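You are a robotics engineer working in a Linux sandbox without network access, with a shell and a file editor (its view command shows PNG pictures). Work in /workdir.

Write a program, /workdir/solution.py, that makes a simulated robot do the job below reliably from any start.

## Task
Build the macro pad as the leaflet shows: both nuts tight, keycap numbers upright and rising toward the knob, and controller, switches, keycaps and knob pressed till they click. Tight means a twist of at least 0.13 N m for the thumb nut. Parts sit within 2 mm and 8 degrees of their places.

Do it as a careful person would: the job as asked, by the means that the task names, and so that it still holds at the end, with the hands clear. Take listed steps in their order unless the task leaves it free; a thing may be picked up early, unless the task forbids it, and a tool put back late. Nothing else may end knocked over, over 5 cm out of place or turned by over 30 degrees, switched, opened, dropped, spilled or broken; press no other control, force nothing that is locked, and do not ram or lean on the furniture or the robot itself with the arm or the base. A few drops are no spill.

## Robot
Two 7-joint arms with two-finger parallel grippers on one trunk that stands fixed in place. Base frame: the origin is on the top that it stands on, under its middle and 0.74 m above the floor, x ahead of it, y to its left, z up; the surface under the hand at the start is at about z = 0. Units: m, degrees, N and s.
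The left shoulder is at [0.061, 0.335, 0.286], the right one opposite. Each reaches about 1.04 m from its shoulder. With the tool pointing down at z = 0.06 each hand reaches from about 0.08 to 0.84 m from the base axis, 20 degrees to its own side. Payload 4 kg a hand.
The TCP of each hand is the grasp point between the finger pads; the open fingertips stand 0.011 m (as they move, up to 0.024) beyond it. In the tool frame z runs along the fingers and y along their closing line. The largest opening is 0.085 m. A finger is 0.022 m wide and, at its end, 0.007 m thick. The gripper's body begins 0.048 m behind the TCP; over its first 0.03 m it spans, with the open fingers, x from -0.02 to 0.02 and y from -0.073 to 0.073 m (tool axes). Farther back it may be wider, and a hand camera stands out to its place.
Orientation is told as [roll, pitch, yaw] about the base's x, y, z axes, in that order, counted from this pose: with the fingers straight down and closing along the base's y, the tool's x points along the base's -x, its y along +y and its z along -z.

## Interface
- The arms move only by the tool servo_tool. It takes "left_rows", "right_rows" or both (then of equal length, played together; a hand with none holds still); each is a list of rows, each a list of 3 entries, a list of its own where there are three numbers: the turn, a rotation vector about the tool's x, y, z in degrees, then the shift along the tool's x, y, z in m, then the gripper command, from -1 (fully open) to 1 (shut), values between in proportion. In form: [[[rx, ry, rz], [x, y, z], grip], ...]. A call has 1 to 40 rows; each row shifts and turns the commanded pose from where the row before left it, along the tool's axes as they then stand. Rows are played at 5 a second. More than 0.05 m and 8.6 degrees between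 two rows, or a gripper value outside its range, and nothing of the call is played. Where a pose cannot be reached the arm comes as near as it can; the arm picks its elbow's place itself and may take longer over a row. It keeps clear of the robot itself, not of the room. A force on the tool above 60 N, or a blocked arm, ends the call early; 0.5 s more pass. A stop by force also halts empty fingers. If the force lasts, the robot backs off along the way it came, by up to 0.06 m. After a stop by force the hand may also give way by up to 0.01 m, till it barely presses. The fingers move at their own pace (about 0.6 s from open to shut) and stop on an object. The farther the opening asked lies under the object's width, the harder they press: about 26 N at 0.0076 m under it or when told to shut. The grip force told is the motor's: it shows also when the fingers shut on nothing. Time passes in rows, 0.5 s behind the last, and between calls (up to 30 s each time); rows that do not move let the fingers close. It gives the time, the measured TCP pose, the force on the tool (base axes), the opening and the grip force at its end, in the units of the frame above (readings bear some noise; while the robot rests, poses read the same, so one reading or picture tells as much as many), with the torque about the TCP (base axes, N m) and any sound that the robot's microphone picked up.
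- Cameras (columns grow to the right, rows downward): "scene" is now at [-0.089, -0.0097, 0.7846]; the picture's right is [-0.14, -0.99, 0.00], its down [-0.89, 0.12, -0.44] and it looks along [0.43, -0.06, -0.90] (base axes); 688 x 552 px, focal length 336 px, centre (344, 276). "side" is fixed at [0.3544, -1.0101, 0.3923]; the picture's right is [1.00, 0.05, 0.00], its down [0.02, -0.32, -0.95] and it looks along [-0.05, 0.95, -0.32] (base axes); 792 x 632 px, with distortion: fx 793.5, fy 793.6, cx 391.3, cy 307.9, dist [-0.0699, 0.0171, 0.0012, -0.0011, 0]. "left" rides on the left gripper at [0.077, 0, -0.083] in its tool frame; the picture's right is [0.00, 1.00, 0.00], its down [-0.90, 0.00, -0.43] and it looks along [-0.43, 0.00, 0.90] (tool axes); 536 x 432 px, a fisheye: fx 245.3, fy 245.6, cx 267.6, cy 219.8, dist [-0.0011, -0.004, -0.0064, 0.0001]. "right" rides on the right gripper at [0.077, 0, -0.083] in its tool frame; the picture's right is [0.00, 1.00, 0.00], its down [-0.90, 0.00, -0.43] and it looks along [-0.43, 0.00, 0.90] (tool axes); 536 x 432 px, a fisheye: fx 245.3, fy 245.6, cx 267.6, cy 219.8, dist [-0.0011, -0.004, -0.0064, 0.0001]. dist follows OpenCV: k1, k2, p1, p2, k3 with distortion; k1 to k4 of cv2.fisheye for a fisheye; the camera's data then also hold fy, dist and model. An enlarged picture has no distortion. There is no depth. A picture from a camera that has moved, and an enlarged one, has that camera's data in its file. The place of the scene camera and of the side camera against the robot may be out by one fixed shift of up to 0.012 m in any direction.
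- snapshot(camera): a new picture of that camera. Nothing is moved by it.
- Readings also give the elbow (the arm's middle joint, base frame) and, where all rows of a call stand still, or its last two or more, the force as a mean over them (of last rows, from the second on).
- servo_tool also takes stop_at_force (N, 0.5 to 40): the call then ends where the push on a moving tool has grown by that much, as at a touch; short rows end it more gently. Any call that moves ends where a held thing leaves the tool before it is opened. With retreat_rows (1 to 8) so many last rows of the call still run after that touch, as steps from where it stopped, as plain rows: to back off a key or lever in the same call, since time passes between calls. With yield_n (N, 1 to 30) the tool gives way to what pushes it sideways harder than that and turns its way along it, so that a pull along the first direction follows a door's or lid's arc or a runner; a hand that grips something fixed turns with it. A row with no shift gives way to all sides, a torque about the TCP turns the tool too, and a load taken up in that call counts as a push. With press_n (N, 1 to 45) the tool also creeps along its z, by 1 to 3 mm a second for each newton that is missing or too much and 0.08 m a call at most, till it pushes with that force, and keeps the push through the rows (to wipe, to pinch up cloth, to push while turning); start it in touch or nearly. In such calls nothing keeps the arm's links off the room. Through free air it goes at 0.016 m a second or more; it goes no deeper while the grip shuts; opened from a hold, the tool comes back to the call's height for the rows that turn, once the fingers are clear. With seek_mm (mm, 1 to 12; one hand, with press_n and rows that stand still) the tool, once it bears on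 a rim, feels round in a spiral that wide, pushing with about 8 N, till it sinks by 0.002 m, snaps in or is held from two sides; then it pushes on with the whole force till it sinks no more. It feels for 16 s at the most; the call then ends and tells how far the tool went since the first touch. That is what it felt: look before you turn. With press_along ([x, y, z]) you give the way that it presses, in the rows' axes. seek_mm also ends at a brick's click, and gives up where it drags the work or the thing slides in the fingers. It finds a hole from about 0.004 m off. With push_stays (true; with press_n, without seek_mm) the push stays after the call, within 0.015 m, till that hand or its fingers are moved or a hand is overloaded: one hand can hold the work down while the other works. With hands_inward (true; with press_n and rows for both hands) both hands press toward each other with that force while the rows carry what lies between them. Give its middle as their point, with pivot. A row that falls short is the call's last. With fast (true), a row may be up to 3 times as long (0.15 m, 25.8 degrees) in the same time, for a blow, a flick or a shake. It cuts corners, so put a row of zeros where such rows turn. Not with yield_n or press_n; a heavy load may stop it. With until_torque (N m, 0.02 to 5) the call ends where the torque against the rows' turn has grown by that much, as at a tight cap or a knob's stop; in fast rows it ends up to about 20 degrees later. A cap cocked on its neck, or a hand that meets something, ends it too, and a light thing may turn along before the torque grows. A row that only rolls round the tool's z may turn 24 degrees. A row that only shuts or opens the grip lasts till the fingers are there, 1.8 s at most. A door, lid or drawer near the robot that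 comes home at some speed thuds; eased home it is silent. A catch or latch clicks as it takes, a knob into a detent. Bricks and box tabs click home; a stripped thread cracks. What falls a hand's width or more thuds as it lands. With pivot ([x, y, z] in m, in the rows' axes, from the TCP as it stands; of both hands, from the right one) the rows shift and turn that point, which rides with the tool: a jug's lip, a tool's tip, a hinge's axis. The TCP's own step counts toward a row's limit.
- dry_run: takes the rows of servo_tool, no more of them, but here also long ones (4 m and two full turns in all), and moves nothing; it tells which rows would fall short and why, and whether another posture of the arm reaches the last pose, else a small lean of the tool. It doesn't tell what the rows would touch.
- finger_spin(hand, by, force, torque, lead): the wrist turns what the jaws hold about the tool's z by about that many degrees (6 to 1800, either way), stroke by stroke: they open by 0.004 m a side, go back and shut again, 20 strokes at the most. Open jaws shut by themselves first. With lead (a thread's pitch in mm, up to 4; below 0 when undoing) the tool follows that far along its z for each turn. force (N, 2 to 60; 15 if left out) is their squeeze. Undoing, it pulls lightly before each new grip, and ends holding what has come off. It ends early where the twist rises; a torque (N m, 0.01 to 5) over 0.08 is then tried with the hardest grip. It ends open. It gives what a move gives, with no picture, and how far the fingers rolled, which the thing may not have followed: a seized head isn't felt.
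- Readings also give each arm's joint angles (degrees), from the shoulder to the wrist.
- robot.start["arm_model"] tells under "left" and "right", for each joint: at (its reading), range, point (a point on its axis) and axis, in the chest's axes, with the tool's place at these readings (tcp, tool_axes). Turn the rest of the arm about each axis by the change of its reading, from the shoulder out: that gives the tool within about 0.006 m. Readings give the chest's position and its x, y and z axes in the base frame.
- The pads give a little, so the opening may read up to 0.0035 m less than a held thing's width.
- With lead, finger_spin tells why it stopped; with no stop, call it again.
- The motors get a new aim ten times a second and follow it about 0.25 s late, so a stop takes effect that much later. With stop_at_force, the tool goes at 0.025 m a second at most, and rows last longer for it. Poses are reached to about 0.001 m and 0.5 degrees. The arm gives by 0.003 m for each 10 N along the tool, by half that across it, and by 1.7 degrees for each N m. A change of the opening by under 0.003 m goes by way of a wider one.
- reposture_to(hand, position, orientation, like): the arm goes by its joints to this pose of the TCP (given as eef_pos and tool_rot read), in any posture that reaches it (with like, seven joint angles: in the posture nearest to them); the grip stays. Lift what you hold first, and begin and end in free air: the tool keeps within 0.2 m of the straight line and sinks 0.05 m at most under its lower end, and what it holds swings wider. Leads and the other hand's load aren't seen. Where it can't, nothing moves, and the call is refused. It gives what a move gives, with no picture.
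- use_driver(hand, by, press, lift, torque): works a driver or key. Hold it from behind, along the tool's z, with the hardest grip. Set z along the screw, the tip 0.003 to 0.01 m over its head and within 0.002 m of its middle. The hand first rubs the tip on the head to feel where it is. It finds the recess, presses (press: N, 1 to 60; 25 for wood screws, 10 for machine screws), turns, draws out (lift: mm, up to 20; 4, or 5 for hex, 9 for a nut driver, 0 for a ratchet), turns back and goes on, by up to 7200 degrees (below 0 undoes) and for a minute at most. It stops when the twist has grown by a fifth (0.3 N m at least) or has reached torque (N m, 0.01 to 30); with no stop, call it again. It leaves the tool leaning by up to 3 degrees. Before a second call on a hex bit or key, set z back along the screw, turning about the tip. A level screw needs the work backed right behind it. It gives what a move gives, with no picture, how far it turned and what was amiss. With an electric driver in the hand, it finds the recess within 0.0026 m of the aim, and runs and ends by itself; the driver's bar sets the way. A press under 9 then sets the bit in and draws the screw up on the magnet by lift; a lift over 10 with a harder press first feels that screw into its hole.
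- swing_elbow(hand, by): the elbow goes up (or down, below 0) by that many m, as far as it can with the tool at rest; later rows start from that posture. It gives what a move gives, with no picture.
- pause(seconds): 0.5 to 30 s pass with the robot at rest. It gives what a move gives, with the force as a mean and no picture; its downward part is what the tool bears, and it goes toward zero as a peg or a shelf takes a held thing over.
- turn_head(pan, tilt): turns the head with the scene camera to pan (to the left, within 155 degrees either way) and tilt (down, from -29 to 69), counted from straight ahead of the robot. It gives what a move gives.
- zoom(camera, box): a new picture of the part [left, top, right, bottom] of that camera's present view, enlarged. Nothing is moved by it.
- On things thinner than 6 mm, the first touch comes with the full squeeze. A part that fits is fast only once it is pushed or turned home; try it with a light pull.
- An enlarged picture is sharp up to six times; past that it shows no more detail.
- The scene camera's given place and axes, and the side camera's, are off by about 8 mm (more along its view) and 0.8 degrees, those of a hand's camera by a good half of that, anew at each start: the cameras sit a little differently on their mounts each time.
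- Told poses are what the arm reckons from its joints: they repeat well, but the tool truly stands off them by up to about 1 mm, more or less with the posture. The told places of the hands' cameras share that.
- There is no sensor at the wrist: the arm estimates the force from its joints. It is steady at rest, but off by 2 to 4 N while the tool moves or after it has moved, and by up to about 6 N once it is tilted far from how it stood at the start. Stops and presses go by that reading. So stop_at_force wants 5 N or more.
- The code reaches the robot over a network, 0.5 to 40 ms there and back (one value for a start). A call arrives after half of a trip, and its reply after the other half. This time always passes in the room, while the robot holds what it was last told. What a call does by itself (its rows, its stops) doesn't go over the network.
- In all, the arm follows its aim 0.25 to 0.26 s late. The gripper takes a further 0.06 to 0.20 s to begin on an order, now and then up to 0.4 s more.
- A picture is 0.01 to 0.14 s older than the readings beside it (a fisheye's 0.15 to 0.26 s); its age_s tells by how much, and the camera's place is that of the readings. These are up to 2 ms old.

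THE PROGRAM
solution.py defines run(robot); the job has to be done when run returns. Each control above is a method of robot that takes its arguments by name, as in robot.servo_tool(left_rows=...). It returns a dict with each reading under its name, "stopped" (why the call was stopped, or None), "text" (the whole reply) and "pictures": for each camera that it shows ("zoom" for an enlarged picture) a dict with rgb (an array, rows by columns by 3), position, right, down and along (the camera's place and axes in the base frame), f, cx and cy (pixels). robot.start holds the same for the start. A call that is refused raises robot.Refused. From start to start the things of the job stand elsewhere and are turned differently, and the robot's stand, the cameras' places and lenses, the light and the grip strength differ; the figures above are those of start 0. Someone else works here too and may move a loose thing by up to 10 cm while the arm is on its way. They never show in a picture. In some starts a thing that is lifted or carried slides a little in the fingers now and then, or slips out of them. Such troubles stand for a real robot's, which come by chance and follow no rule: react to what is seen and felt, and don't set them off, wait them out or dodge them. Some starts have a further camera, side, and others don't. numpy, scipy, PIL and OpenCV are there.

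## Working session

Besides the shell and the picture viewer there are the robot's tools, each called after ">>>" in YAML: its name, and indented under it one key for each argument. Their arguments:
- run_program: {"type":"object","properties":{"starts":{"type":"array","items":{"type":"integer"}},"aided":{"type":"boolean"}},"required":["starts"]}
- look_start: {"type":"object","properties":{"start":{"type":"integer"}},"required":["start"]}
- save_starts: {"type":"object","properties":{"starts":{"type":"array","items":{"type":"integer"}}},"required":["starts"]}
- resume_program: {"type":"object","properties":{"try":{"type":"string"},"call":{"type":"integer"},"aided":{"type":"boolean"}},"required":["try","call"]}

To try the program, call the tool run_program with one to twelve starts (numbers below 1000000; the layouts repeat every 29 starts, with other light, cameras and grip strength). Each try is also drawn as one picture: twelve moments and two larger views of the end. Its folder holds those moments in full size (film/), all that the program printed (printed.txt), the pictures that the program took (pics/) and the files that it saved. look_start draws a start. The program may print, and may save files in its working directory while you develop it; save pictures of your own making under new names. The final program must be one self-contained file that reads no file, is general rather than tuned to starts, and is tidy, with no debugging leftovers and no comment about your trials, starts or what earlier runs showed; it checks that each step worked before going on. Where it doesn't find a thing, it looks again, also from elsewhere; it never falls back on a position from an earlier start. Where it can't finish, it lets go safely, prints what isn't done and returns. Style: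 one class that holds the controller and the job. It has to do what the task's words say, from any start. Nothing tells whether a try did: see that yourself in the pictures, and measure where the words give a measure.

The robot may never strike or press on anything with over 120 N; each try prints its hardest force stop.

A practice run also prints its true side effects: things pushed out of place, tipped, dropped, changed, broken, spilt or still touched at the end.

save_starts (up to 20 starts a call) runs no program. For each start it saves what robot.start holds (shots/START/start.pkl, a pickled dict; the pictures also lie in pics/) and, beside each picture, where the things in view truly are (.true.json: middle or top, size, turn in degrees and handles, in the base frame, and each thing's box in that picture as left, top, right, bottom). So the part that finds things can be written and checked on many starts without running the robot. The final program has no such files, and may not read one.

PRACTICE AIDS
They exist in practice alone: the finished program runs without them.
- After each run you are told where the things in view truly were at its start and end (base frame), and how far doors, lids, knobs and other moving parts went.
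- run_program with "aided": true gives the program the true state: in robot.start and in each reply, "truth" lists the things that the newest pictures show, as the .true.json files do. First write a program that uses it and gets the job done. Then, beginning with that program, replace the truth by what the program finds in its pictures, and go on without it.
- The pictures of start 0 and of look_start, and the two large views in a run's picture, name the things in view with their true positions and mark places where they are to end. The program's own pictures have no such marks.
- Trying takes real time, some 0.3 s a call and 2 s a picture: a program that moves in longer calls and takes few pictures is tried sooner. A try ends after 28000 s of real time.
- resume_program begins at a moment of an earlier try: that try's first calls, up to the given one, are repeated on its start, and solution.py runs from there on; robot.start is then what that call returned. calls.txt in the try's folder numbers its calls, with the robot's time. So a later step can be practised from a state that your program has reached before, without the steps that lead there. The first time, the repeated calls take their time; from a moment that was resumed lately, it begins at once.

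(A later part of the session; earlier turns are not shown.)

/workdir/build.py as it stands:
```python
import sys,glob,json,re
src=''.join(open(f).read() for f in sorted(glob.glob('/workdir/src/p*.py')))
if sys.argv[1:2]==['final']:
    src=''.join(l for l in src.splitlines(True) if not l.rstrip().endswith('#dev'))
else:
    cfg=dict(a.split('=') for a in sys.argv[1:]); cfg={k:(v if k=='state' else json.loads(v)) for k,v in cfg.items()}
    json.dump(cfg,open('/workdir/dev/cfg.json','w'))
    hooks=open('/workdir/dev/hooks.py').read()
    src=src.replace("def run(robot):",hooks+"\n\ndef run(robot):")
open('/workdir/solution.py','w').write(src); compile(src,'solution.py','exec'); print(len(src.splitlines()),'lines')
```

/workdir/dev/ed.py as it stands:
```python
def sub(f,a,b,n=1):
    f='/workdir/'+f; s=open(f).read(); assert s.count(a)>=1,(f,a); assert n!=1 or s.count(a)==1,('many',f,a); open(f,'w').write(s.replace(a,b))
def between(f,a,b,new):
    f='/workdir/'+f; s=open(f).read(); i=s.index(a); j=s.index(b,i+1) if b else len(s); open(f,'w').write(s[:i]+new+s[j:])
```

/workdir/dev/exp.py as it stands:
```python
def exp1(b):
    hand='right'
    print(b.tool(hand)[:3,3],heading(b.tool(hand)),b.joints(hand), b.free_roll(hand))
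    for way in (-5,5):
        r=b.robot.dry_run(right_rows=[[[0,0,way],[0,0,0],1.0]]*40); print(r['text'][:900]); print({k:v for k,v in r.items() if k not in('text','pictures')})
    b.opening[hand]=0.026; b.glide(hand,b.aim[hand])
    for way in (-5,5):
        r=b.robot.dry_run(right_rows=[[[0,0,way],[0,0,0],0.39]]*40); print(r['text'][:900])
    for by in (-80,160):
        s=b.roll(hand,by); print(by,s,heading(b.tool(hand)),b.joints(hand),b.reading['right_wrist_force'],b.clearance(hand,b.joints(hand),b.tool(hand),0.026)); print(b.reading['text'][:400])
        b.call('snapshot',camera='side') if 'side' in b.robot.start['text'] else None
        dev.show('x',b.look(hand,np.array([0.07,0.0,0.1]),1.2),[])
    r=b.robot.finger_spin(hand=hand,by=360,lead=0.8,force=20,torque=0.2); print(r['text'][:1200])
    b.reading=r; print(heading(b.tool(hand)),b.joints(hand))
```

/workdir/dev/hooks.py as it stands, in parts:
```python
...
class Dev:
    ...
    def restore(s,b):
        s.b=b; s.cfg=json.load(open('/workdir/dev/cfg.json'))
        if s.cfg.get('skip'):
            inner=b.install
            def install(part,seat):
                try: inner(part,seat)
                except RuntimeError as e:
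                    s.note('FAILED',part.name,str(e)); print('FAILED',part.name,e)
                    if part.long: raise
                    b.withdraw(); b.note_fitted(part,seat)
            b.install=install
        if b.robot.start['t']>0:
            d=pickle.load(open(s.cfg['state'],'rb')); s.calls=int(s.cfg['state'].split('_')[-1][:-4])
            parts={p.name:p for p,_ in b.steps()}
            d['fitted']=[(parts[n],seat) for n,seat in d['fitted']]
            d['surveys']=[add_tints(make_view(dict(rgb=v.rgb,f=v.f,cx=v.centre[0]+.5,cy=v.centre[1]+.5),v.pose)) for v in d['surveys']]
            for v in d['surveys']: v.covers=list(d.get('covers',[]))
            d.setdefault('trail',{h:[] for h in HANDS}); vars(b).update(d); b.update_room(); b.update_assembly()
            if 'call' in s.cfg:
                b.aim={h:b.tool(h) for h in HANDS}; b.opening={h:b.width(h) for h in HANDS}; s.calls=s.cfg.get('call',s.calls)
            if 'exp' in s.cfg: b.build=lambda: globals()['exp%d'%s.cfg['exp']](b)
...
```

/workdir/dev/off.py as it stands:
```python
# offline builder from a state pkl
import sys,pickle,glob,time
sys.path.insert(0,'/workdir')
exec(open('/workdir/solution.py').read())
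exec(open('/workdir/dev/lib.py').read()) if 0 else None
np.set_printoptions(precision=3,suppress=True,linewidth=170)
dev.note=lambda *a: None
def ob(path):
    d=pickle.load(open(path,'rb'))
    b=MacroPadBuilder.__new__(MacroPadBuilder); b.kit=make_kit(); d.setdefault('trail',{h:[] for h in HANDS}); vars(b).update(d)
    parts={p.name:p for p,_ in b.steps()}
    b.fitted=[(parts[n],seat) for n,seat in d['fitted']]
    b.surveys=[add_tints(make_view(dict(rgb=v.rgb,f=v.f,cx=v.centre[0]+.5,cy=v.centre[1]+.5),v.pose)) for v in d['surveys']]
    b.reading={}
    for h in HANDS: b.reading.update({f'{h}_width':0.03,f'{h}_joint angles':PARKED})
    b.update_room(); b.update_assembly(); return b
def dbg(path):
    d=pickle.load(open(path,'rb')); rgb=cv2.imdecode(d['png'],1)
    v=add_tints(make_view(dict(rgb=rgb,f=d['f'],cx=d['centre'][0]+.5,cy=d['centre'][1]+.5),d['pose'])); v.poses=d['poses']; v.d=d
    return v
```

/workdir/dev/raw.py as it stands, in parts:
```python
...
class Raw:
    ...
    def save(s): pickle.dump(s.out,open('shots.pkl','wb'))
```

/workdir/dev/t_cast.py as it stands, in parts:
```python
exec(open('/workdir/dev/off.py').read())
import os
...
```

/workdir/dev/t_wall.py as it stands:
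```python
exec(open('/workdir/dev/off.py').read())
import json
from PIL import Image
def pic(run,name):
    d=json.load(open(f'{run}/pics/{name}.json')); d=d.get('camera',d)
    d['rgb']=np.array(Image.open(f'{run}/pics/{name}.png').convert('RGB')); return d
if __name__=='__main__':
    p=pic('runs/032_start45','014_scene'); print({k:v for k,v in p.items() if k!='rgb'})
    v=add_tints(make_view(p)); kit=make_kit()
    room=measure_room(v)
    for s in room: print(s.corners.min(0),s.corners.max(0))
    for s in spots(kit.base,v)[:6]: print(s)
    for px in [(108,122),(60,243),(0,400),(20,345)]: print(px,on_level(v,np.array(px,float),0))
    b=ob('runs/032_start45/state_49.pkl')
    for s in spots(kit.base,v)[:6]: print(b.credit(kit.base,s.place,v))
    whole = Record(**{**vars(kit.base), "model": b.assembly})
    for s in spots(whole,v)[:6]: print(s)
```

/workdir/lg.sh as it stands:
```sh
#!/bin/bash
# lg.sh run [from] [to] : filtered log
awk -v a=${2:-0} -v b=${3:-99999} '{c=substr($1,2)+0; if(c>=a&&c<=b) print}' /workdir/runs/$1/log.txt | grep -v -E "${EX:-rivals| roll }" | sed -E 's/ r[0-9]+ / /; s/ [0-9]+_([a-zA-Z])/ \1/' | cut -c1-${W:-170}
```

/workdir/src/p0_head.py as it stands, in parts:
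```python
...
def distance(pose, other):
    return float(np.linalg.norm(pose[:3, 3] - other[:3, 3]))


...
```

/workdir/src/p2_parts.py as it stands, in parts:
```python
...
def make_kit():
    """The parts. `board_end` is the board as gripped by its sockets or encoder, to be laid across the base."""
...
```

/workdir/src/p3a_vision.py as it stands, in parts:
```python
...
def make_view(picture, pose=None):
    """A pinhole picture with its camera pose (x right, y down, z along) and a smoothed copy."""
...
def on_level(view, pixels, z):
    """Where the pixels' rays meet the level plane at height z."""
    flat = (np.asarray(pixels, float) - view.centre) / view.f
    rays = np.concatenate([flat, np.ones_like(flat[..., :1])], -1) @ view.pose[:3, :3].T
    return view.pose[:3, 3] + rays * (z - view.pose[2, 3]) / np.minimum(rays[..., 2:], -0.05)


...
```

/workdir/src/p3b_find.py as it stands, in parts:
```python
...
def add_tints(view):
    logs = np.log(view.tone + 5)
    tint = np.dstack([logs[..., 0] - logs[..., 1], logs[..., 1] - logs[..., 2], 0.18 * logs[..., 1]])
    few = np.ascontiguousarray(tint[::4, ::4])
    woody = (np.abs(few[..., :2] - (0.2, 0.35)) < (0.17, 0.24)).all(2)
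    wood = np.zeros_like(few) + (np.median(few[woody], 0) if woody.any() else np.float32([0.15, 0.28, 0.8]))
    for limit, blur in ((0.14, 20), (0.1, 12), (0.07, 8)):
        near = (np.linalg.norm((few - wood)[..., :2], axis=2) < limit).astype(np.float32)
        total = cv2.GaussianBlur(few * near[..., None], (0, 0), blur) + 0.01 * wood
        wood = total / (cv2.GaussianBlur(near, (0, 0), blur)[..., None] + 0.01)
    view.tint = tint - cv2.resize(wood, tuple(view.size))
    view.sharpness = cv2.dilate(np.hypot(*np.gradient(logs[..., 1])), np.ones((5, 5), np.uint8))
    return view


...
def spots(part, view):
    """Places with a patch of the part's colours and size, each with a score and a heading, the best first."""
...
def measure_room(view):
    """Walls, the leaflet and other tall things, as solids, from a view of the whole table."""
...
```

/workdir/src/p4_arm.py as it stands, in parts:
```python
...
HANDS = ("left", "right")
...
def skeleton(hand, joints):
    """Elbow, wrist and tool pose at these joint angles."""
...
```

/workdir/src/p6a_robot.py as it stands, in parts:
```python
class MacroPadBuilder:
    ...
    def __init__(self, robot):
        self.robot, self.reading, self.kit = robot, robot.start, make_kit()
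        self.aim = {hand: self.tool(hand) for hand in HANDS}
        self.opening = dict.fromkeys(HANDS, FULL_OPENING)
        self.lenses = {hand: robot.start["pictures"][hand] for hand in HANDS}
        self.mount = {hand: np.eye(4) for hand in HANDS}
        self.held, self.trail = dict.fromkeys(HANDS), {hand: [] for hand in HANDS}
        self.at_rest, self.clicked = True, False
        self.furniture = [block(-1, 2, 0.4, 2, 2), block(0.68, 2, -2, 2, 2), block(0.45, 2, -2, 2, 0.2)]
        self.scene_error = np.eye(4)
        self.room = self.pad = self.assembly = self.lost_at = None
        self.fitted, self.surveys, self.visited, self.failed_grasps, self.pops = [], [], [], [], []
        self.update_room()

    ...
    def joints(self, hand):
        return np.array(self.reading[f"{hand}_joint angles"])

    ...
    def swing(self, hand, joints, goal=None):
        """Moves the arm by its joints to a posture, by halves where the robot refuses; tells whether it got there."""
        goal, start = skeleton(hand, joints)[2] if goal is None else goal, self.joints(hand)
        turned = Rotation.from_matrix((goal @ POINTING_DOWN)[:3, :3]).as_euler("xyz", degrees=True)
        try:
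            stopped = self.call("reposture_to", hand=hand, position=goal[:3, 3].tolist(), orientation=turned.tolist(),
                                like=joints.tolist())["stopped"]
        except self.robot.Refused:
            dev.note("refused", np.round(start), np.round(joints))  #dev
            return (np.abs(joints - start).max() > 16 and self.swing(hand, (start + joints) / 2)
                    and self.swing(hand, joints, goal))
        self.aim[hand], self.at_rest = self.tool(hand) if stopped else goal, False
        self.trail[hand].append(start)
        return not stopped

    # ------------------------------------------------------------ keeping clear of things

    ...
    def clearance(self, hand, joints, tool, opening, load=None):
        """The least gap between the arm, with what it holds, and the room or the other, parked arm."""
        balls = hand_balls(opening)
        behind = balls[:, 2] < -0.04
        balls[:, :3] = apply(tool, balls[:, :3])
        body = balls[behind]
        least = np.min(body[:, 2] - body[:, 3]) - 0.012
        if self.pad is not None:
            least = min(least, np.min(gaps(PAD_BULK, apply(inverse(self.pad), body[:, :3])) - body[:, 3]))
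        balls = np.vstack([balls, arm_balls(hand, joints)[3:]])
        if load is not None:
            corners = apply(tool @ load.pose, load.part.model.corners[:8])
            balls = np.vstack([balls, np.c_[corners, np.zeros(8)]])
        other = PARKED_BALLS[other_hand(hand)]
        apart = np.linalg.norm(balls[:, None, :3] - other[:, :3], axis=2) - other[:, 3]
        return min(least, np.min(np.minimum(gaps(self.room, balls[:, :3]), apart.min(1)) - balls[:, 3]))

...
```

```bash
cd /workdir; cat > /tmp/e.py <<'EOF'
exec(open('/workdir/dev/ed.py').read())
sub('src/p3b_find.py','''    woody = (np.abs(few[..., :2] - (0.2, 0.35)) < (0.17, 0.24)).all(2)
    wood = np.zeros_like(few) + (np.median(few[woody], 0) if woody.any() else np.float32([0.15, 0.28, 0.8]))
''','''    places = on_level(view, 4 * np.dstack(np.indices(few.shape[:2])[::-1]), 0)
    woody = (np.abs(few[..., :2] - (0.16, 0.28)) < (0.17, 0.18)).all(2)
    between_walls = woody & (np.abs(places[..., :2] - (0.2, -0.2)) < (0.22, 0.58)).all(2)
    woody = between_walls if between_walls.sum() > 0.1 * woody.sum() else woody
    wood = np.zeros_like(few) + (np.median(few[woody], 0) if woody.any() else np.float32([0.14, 0.26, 0.8]))
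''')
EOF
python3 /tmp/e.py; python3 build.py; cat > dev/t_room.py <<'EOF'
exec(open('/workdir/dev/t_wall.py').read().split("if __name__")[0])
import os,re
kit=make_kit(); seen={}
for run in sorted(glob.glob('runs/*_start*')):
    s=int(run.split('start')[1]); f=sorted(glob.glob(run+'/pics/01?_scene.json'))
    if f: seen[s]=(run,os.path.basename(f[0])[:-5])
for s in sorted(seen,key=lambda s:(s%29,s)):
    v=add_tints(make_view(pic(*seen[s]))); room=measure_room(v); sp=spots(kit.base,v)
    print(s%29,s,'left %.3f back %.3f'%(room[0].corners[:,1].min(),room[1].corners[:,0].min()),[(tuple(r.corners.min(0)[:2].round(2)),r.corners.max(0)[1].round(2)) for r in room[2:]].__repr__().replace('np.float64','').replace('(','').replace(')',''),'base',[(round(x.score,2),x.place[:2].round(2).tolist()) for x in sp[:2]])
EOF
python3 dev/t_room.py
```

```text
1936 lines
0 0 left 0.570 back 0.692 [0.47, -0.85, -0.75, 0.49, -0.24, 0.19] base [(0.64, [0.14, -0.05]), (0.42, [-0.02, -0.02])]
0 29 left 0.602 back 0.664 [0.44, -0.85, -0.71, 0.47, -0.23, 0.21] base [(0.63, [0.13, -0.03]), (0.43, [-0.03, 0.01])]
1 1 left 0.618 back 0.716 [0.48, -0.2, 0.24, 0.5, -0.85, -0.68] base [(0.65, [0.29, -0.01]), (0.58, [-0.09, 0.19])]
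2 2 left 0.598 back 0.672 [0.45, -0.85, -0.73, 0.44, -0.19, 0.25] base [(0.68, [0.26, -0.02]), (0.36, [-0.04, 0.0])]
3 3 left 0.578 back 0.684 [0.46, -0.85, -0.73, 0.46, -0.36, 0.09] base [(0.65, [0.26, -0.04]), (0.43, [0.29, -0.8])]
3 32 left 0.550 back 0.660 [0.45, -0.85, -0.76, 0.43, -0.38, 0.07] base [(0.66, [0.24, -0.06]), (0.41, [-0.01, -0.04])]
4 4 left 0.738 back 0.720 [0.5, -0.85, -0.57, 0.5, 0.02, 0.45] base [(0.66, [0.31, 0.09]), (0.61, [-0.09, -0.65])]
4 33 left 0.738 back 0.740 [0.51, -0.85, -0.59, 0.52, 0.01, 0.44] base [(0.66, [0.32, 0.07]), (0.57, [-0.09, 0.26])]
5 5 left 0.594 back 0.720 [0.5, -0.85, -0.73, 0.49, -0.22, 0.22] base [(0.65, [-0.09, -0.72]), (0.57, [0.3, -0.06])]
5 34 left 0.598 back 0.756 [0.52, -0.85, -0.74, 0.52, -0.22, 0.22] base [(0.68, [0.32, -0.06]), (0.42, [0.27, -0.81])]
6 6 left 0.742 back 0.708 [0.49, -0.85, -0.58, 0.52, -0.17, 0.26] base [(0.67, [0.28, 0.08]), (0.58, [-0.09, -0.72])]
6 35 left 0.734 back 0.720 [0.5, -0.85, -0.58, 0.53, -0.17, 0.26] base [(0.67, [0.29, 0.08]), (0.57, [-0.09, -0.68])]
7 7 left 0.546 back 0.740 [0.52, -0.29, 0.14] base [(0.73, [0.2, -0.04]), (0.4, [0.28, -0.8])]
8 8 left 0.622 back 0.704 [0.45, -0.27, 0.17, 0.48, -0.85, -0.68] base [(0.66, [0.21, 0.14]), (0.6, [-0.09, -0.72])]
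9 9 left 0.750 back 0.712 [0.48, -0.85, -0.57, 0.51, -0.09, 0.34] base [(0.69, [0.29, 0.13]), (0.61, [-0.09, -0.55])]
10 10 left 0.414 back 0.716 [0.49, -0.42, 0.0] base [(0.67, [0.18, -0.15]), (0.53, [-0.09, -0.61])]
10 39 left 0.462 back 0.704 [0.49, -0.39, 0.04] base [(0.66, [0.17, -0.11]), (0.51, [-0.09, -0.72])]
11 11 left 0.638 back 0.688 [0.46, -0.27, 0.16, 0.47, -0.85, -0.65] base [(0.64, [0.28, -0.0]), (0.64, [0.28, 0.0])]
11 40 left 0.642 back 0.692 [0.46, -0.27, 0.17, 0.48, -0.85, -0.66] base [(0.64, [0.28, 0.0]), (0.64, [0.28, 0.0])]
12 12 left 0.786 back 0.684 [0.45, -0.96, -0.53, 0.47, -0.08, 0.35] base [(0.67, [0.2, 0.07]), (0.67, [0.2, 0.07])]
13 13 left 0.730 back 0.736 [0.5, -0.85, -0.58, 0.52, -0.06, 0.38] base [(0.72, [0.25, 0.06]), (0.46, [0.25, -0.82])]
13 42 left 0.746 back 0.736 [0.51, -0.85, -0.58, 0.52, -0.05, 0.39] base [(0.7, [0.24, 0.07]), (0.63, [-0.09, -0.72])]
14 14 left 0.690 back 0.656 [0.43, -0.85, -0.62, 0.44, -0.13, 0.3] base [(0.66, [0.26, 0.1]), (0.47, [0.23, -0.82])]
15 15 left 0.714 back 0.728 [0.5, -0.85, -0.59, 0.5, -0.03, 0.41] base [(0.61, [0.21, 0.03]), (0.58, [-0.09, -0.63])]
16 16 left 0.738 back 0.708 [0.48, -0.85, -0.58, 0.51, -0.13, 0.3] base [(0.72, [0.19, 0.21]), (0.57, [-0.09, 0.26])]
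16 45 left 0.706 back 0.740 [0.5, -0.85, -0.63, 0.54, -0.17, 0.27] base [(0.74, [0.21, 0.19]), (0.51, [-0.09, -0.22])]
17 17 left 0.706 back 0.708 [0.48, -0.85, -0.61, 0.49, -0.16, 0.27] base [(0.66, [0.29, 0.09]), (0.5, [0.31, -0.82])]
17 46 left 0.674 back 0.680 [0.46, -0.85, -0.63, 0.47, -0.18, 0.25] base [(0.64, [0.27, 0.07]), (0.64, [0.27, 0.07])]
18 18 left 0.630 back 0.700 [0.48, -0.15, 0.28, 0.49, -0.85, -0.65] base [(0.62, [0.13, 0.09]), (0.62, [-0.09, -0.7])]
18 47 left 0.642 back 0.700 [0.48, -0.85, -0.65, 0.49, -0.15, 0.28] base [(0.66, [0.13, 0.1]), (0.57, [-0.09, -0.62])]
19 19 left 0.610 back 0.712 [0.49, -0.85, -0.69, 0.49, -0.21, 0.22] base [(0.65, [-0.09, -0.72]), (0.6, [0.32, 0.0])]
19 48 left 0.650 back 0.724 [0.49, -0.85, -0.67, 0.49, -0.2, 0.24] base [(0.68, [0.31, 0.02]), (0.58, [-0.09, 0.22])]
```

```bash
cd /workdir; cat > /tmp/e.py <<'EOF'
exec(open('/workdir/dev/ed.py').read())
sub('src/p6a_robot.py','''        self.held, self.trail = dict.fromkeys(HANDS), {hand: [] for hand in HANDS}
''','''        self.held = dict.fromkeys(HANDS)
        self.trail, self.bumps = {hand: [] for hand in HANDS}, {hand: [] for hand in HANDS}
''')
sub('src/p6a_robot.py','''        self.trail[hand].append(start)
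''','''        self.trail[hand].append(start)
        if stopped and "left the tool" not in stopped:
            self.bumps[hand].append(self.joints(hand))
''')
sub('src/p6a_robot.py','''        """The least gap between the arm, with what it holds, and the room or the other, parked arm."""
''','''        """The least gap between the arm, with what it holds, and the room, the other arm or where it met something."""
''')
sub('src/p6a_robot.py','''        least = np.min(body[:, 2] - body[:, 3]) - 0.012
''','''        least = np.min(body[:, 2] - body[:, 3]) - 0.012
        for bump in self.bumps[hand]:
            least = min(least, distance(tool, skeleton(hand, bump)[2]) - 0.05)
''')
sub('dev/off.py',"d.setdefault('trail',{h:[] for h in HANDS});","d.setdefault('trail',{h:[] for h in HANDS}); d.setdefault('bumps',{h:[] for h in HANDS});")
sub('dev/hooks.py',"d.setdefault('trail',{h:[] for h in HANDS});","d.setdefault('trail',{h:[] for h in HANDS}); d.setdefault('bumps',{h:[] for h in HANDS});")
EOF
python3 /tmp/e.py; python3 build.py; grep -h "STOP reposture" runs/02[89]*/log.txt | cut -c1-150 | sort | uniq | head -20
cat > dev/t_cam.py <<'EOF'
exec(open('/workdir/dev/off.py').read())
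import os
rows=[]
for s in sorted(os.listdir('shots'),key=int):
    st=pickle.load(open(f'shots/{s}/start.pkl','rb')); out=[]
    for cam in ('scene','left','right'):
        rgb=st['pictures'][cam]['rgb'][...,:3].astype(np.float32); v=make_view(st['pictures'][cam])
        px=np.dstack(np.indices(rgb.shape[:2])[::-1]); g=on_level(v,px,0); sure=(g[...,0]>0)&(g[...,0]<0.42)&(abs(g[...,1])<0.38)
        logs=np.log(v.tone+5); t=np.dstack([logs[...,0]-logs[...,1],logs[...,1]-logs[...,2]]); gate=(np.abs(t-(0.16,0.28))<(0.17,0.18)).all(2)&sure
        gr=rgb[...,1]; noise=np.median(np.abs(cv2.filter2D(gr,-1,np.float32([[1,-2,1],[-2,4,-2],[1,-2,1]]))[gate]))/6/0.6745
        g1=np.hypot(*np.gradient(cv2.GaussianBlur(gr,(0,0),0.5))); g2=np.hypot(*np.gradient(cv2.GaussianBlur(gr,(0,0),2))); m=g2>np.percentile(g2,99)
        out+=[np.median(rgb[...,0][gate]),noise,np.percentile(g1[m],80)/np.percentile(g2[m],80),np.median(t[gate].sum(1))]
    rows.append([int(s)]+out)
R=np.array(rows); np.set_printoptions(precision=2); np.save('/tmp/R.npy',R)
print(np.nanpercentile(R[:,1:],[0,5,50,95,100],axis=0)); print(np.nanpercentile(R[:20,1:],[0,100],axis=0))
for j,n in enumerate(['bright','noise','sharp','sat']*3):
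    o=np.argsort(R[:,j+1]); print(('scene','left','right')[j//4],n,[(int(R[i,0]),round(R[i,j+1].item(),2)) for i in list(o[:3])+list(o[-3:])])
EOF
python3 dev/t_cam.py
```

```text
1941 lines
c124 t131 r191 STOP reposture_to stopped (right hand): the held thing left the tool; the commanded pose is now the measured one (([0.40 0.33 0.66] [0.
c350 t355 r543 STOP reposture_to stopped (right hand): the held thing left the tool; the commanded pose is now the measured one (([0.40 0.33 0.66] [5.
c519 t678 r1030 STOP reposture_to stopped (left hand): the held thing left the tool; the commanded pose is now the measured one (([0.16 -0.01 0.10] [5
c525 t692 r1020 STOP reposture_to stopped (left hand): the held thing left the tool; the commanded pose is now the measured one (([0.20 -0.03 0.14] [7
c76 t89 r124 STOP reposture_to stopped (left hand): the held thing left the tool; the commanded pose is now the measured one (([0.39 0.01 0.10] [42.80
[[ 89.     0.49   2.39   0.2  100.     0.49   1.76   0.27  97.     0.49   1.67   0.2 ]
 [100.95   0.49   2.44   0.28 108.7    0.49   1.83   0.29 116.9    0.49   1.75   0.28]
 [124.     0.99   2.76   0.4  137.     0.74   2.16   0.39 149.5    0.74   2.14   0.41]
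 [152.1    1.24   3.15   0.51 172.25   1.24   2.64   0.5  201.1    1.24   2.66   0.5 ]
 [159.     1.98   3.29   0.55 190.     1.24   2.73   0.55 235.     1.24   2.81   0.54]]
[[103.     0.49   2.41   0.31 102.     0.49   1.85   0.27 105.     0.49   1.81   0.28]
 [159.     1.24   3.29   0.55 189.     1.24   2.73   0.5  195.     0.99   2.62   0.54]]
scene bright [(105, 89.0), (77, 99.0), (65, 100.0), (16, 155.0), (88, 159.0), (12, 159.0)]
scene noise [(2, 0.49), (104, 0.49), (117, 0.49), (129, 1.24), (132, 1.24), (99, 1.98)]
scene sharp [(65, 2.39), (73, 2.41), (5, 2.41), (99, 3.22), (133, 3.23), (12, 3.29)]
scene sat [(118, 0.2), (62, 0.24), (122, 0.26), (102, 0.51), (3, 0.51), (2, 0.55)]
left bright [(118, 100.0), (3, 102.0), (74, 103.0), (62, 180.0), (6, 189.0), (128, 190.0)]
left noise [(0, 0.49), (5, 0.49), (7, 0.49), (1, 1.24), (131, 1.24), (134, 1.24)]
left sharp [(119, 1.76), (134, 1.82), (132, 1.82), (131, 2.66), (88, 2.67), (16, 2.73)]
left sat [(131, 0.27), (19, 0.27), (4, 0.28), (68, 0.51), (60, 0.53), (106, 0.55)]
right bright [(92, 97.0), (5, 105.0), (126, 114.0), (100, 205.0), (125, 208.0), (106, 235.0)]
right noise [(1, 0.49), (2, 0.49), (5, 0.49), (123, 1.24), (134, 1.24), (135, 1.24)]
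right sharp [(95, 1.67), (117, 1.7), (64, 1.73), (102, 2.7), (76, 2.75), (59, 2.81)]
right sat [(62, 0.2), (74, 0.23), (118, 0.28), (60, 0.52), (2, 0.53), (3, 0.54)]
```

```bash
cd /workdir; python3 build.py skip=true 'drop=[0,1,2,4,6,12,15,17]' until=2
```

```text
1941 lines
```

>>> run_program:
  starts: [106]

```text
start 106: the program ran to its end; ended at 279 s after 216 calls; force stops 0; side effects: none; picture: runs/036_start106/film.png
truly, at the start (base frame, m): macro pad base middle [0.309, 0.012, 0.017], turned -86.0 degrees; circuit board middle [0.396, 0.161, 0.023], turned -88.0 degrees; switch plate middle [0.431, -0.087, 0.014], turned -87.0 degrees; thumb nut middle [0.211, -0.09, 0.006], turned 62.0 degrees; thumb nut middle [0.493, -0.244, 0.006], turned -168.0 degrees; blue controller middle [0.145, 0.378, 0.006], turned -17.0 degrees; key switch middle [0.507, 0.462, 0.008], turned -69.0 degrees; key switch middle [0.191, 0.071, 0.008], turned -77.0 degrees; key switch middle [0.491, 0.302, 0.008], turned -104.0 degrees; key switch middle [0.319, 0.29, 0.007], turned -53.0 degrees; key switch middle [0.243, 0.103, 0.008], turned -112.0 degrees; key switch middle [0.464, 0.125, 0.008], turned 103.0 degrees; red keycap middle [0.36, -0.276, 0.006], turned -120.0 degrees; orange keycap middle [0.139, -0.023, 0.006], turned 73.0 degrees; yellow keycap middle [0.417, -0.21, 0.006], turned -61.0 degrees; green keycap middle [0.432, -0.382, 0.006], turned -155.0 degrees
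truly, at the end (base frame, m): macro pad base middle [0.309, 0.012, 0.017], turned -86.0 degrees; circuit board middle [0.309, 0.012, 0.029], turned -87.0 degrees; switch plate middle [0.309, 0.013, 0.022], turned -86.0 degrees; thumb nut middle [0.211, -0.09, 0.006], turned 62.0 degrees; thumb nut middle [0.493, -0.244, 0.006], turned -168.0 degrees; blue controller middle [0.145, 0.378, 0.006], turned -17.0 degrees; key switch middle [0.507, 0.462, 0.008], turned -69.0 degrees; key switch middle [0.191, 0.071, 0.008], turned -77.0 degrees; key switch middle [0.491, 0.302, 0.008], turned -104.0 degrees; key switch middle [0.319, 0.29, 0.007], turned -53.0 degrees; key switch middle [0.243, 0.103, 0.008], turned -112.0 degrees; key switch middle [0.461, 0.148, 0.008], turned 92.0 degrees; red keycap middle [0.36, -0.276, 0.006], turned -120.0 degrees; orange keycap middle [0.139, -0.023, 0.006], turned 73.0 degrees; yellow keycap middle [0.417, -0.21, 0.006], turned -61.0 degrees; green keycap middle [0.432, -0.382, 0.006], turned -155.0 degrees
Cannot go on: until.
Not fitted: nut, nut, controller, switch, switch, switch, switch, switch, switch, keycap F1, keycap F2, keycap F3, keycap F4, keycap F5, keycap F6, knob.
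```

```bash
cd /workdir; W=140 ./lg.sh 036_start106 | cut -c1-150 | head -120
```

```text
c4 t6 pads_left 0.837 [5.99 -1.00 -2.92]
c8 t14 pads_right 0.879 [2.84 -0.83 -1.54]
c20 t23 base 0.882 0.668 0.726 [309.4 11.5 0.4] yaw -86.5 tilt 0.5
c20 t23 scene error [-3.08 10.24]
c20 t23 ===== 0 board
c23 t32 board 0.846 0.546 0.524 [397.2 159.6 10.7] yaw -87.6 tilt 0.6
c23 t32 grasp right seat (92 0) 0 0.714 0.050 0.185 0.024 [55 50 -0 70 -0 59 37]
c27 t39 close 0.915 [397.0 160.6 11.7] yaw -87.6 tilt 0.4
c30 t42 down None [0.44 -0.39 -0.02] (-1.000 -0.300 0.900)
c31 t44 shut 0.044 29.900 (-0.600 0.000 0.900)
c36 t47 held 0.894 [-0.65 -0.46 0.25] [-0.34 -0.18 0.04] 0.044
c36 t47 seating 0.077 0.000 0.031 [54 32 -0 109 0 39 40] 179.575
c37 t53 STOP reposture_to DROP the held thing left the tool (([0.40 0.33 0.66] [1 -4.90 1.30 49.80 -0.20 105.30 90.30]) ([0.31 0.01 0.09] [5
c45 t59 pad 0.777 [0.34 0.22 -0.41] [309.7 11.6 -0.5] yaw -86.5 tilt 0.1
c45 t59 seated 0.327 [0.5 0.3 11.0] yaw -0.0 tilt 1.6
c48 t63 board 0.855 0.730 0.740 [355.2 15.5 6.3] yaw -86.6 tilt 14.9
c48 t63 grasp right move (-177 15) 0 0.482 0.989 4.192 0.026 [50 52 -0 69 -12 70 138]
c52 t74 close 0.825 [355.1 15.4 6.5] yaw -86.3 tilt 15.6
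c54 t76 down None [0.15 0.20 -0.19] (-1.500 0.700 1.300)
c55 t77 shut 0.020 29.800 (-1.900 0.800 1.300)
c61 t81 held 0.795 [-0.71 -0.87 0.61] [0.37 1.02 0.36] 0.020
c69 t96 board 0.865 0.450 0.465 [329.1 49.8 10.4] yaw -176.4 tilt 0.9
c69 t96 grasp right seat (4 1) 0 0.714 0.509 0.915 0.024 [52 38 -0 97 1 45 -49]
c73 t107 close 0.948 [329.9 49.6 11.1] yaw -176.5 tilt 0.9
c77 t111 down None [0.08 0.17 -0.33] (0.200 1.200 0.900)
c78 t112 shut 0.044 29.800 (0.700 1.100 1.000)
c83 t116 held 0.889 [0.07 0.17 0.18] [0.12 -0.05 0.10] 0.044
c83 t116 seating 0.172 0.000 0.030 [56 34 -0 104 -0 42 38] 179.584
c87 t122 held 0.870 [-0.18 -0.88 0.00] [-0.15 0.12 -0.04] 0.044
c92 t125 held 0.857 [-0.52 0.05 0.12] [-0.13 0.06 0.04] 0.044
c92 t125 pad 0.860 [0.08 0.12 0.09] [309.8 11.7 -0.5] yaw -86.5 tilt 0.0
c97 t128 held 0.880 [0.09 0.10 -0.02] [0.15 -0.08 0.04] 0.044
c99 t131 set in None [-0.04 -0.33 -0.05] (-0.200 0.900 2.500)
c102 t132 held 0.858 [-0.21 0.14 0.04] [0.65 0.06 -0.02] 0.044
c102 t132 off [0.17 -0.18 -0.09] 0.824 0.002
c108 t136 pad 0.893 [-0.03 -0.25 -0.53] [309.8 11.5 -1.0] yaw -86.5 tilt 0.0
c108 t136 seated 0.821 [-0.0 -0.0 0.1] yaw -0.1 tilt 0.1
c108 t136 off [-0.02 -0.01 0.05] 0.065 0.085
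c108 t136 ===== 1 plate
c111 t141 plate 0.987 0.606 0.675 [432.0 -87.6 11.3] yaw -86.9 tilt 0.6
c111 t141 grasp right seat (93 0) 0 0.337 0.578 0.682 0.030 [33 34 -0 104 -0 42 60]
c115 t147 close 0.982 [431.6 -88.2 11.2] yaw -86.9 tilt 0.1
c117 t149 down None [-0.11 -0.12 -0.03] (-0.400 0.400 0.900)
c118 t151 shut 0.044 30.200 (0.100 0.700 0.900)
c120 t153 STOP servo_tool stopped in row 2 (right hand): the held thing left the tool; the commanded pose is now the measured one (([0.40 0.
c123 t156 plate 0.924 0.536 0.492 [472.1 -86.1 8.0] yaw -90.2 tilt 17.3
c126 t166 drag [0.00 0.04 0] -0.007 (-0.300 0.700 2.000)
c127 t168 dragged [0.00 0.04 -0.01] (-0.500 -4.000 7.600)
c131 t172 plate 0.948 0.522 0.527 [472.6 -49.4 7.8] yaw -89.9 tilt 16.4
c134 t182 drag [0.00 0.04 0] -0.007 (-1.300 0.400 1.800)
c135 t184 dragged [0.00 0.04 -0.01] (0.100 -4.800 7.500)
c139 t188 plate 0.950 0.510 0.530 [473.9 -11.6 7.4] yaw -89.1 tilt 15.4
c142 t197 drag [0.00 0.04 0] -0.007 (-0.300 0.600 1.900)
c143 t199 dragged [0.00 0.04 -0.01] (-1.100 -3.500 7.800)
c147 t204 plate 0.953 0.519 0.515 [475.8 26.0 7.0] yaw -88.5 tilt 15.0
c150 t213 drag [-0.01 0.04 0] -0.010 (-0.500 0.400 1.300)
c151 t215 dragged [-0.01 0.04 -0.02] (-0.200 -1.900 3.800)
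c155 t219 plate 0.970 0.588 0.582 [470.5 51.7 0.2] yaw -88.3 tilt 0.5
c155 t219 grasp right seat (92 0) 0 0.344 1.729 2.419 0.005 [44 47 -0 76 0 57 48]
c159 t225 close 0.973 [470.5 51.5 -0.5] yaw -88.3 tilt 0.1
c164 t229 down None [0.56 0.66 0.52] (-0.600 0.700 1.200)
c165 t231 shut 0.044 30.100 (0.800 0.500 1.200)
c166 t235 STOP servo_tool DROP the held thing left the tool (([0.40 0.33 0.66] [1.10 -4.90 1.30 49.80 -0.20 105.30 90.30]) ([0.47 0.07 0.03]
c170 t239 plate 0.981 0.548 0.547 [470.1 51.4 0.2] yaw -89.5 tilt 0.4
c170 t239 grasp right seat (91 0) 0 0.350 1.763 2.574 0.002 [42 45 -0 81 0 54 49]
c174 t245 close 0.973 [469.9 50.9 -0.6] yaw -89.5 tilt 0.2
c176 t247 down None [-0.14 0.04 0.16] (-0.300 0.000 1.500)
c177 t249 shut 0.044 29.800 (0.500 -0.200 -0.600)
c182 t252 held 0.858 [0.02 -0.41 0.41] [-0.14 0.01 0.22] 0.044
c182 t252 seating 0.058 0.000 0.038 [52 31 -0 111 0 38 41] 179.887
c186 t255 held 0.902 [-0.17 -0.26 -0.21] [-0.13 -0.00 0.01] 0.044
c191 t258 held 0.946 [0.38 0.39 0.04] [0.06 -0.00 -0.03] 0.044
c191 t258 pad 0.917 [0.04 0.43 0.64] [309.8 11.9 -0.3] yaw -86.5 tilt 0.1
c196 t262 held 0.942 [-0.10 -0.14 0.04] [-0.04 0.02 -0.01] 0.044
c201 t267 set in None [-0.07 -0.21 -0.62] (-0.100 1.300 3.300)
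c204 t268 held 0.937 [-0.06 -0.01 0.12] [0.05 -0.10 -0.01] 0.044
c204 t268 off [-0.00 -0.22 -0.74] 0.067 0.206
c210 t272 pad 0.854 [-0.37 -0.00 -0.26] [309.4 11.9 -0.6] yaw -86.5 tilt 0.1
c210 t272 seated 0.919 [-0.3 0.0 -0.2] yaw 0.3 tilt 0.0
c210 t272 off [-0.28 0.05 -0.22] 0.048 0.265
c210 t272 ===== 2 nut
```

```bash
cd /workdir; python3 build.py skip=true 'drop=[0,1,2,4,6,12,15,17]' seed=1
```

```text
1941 lines
```

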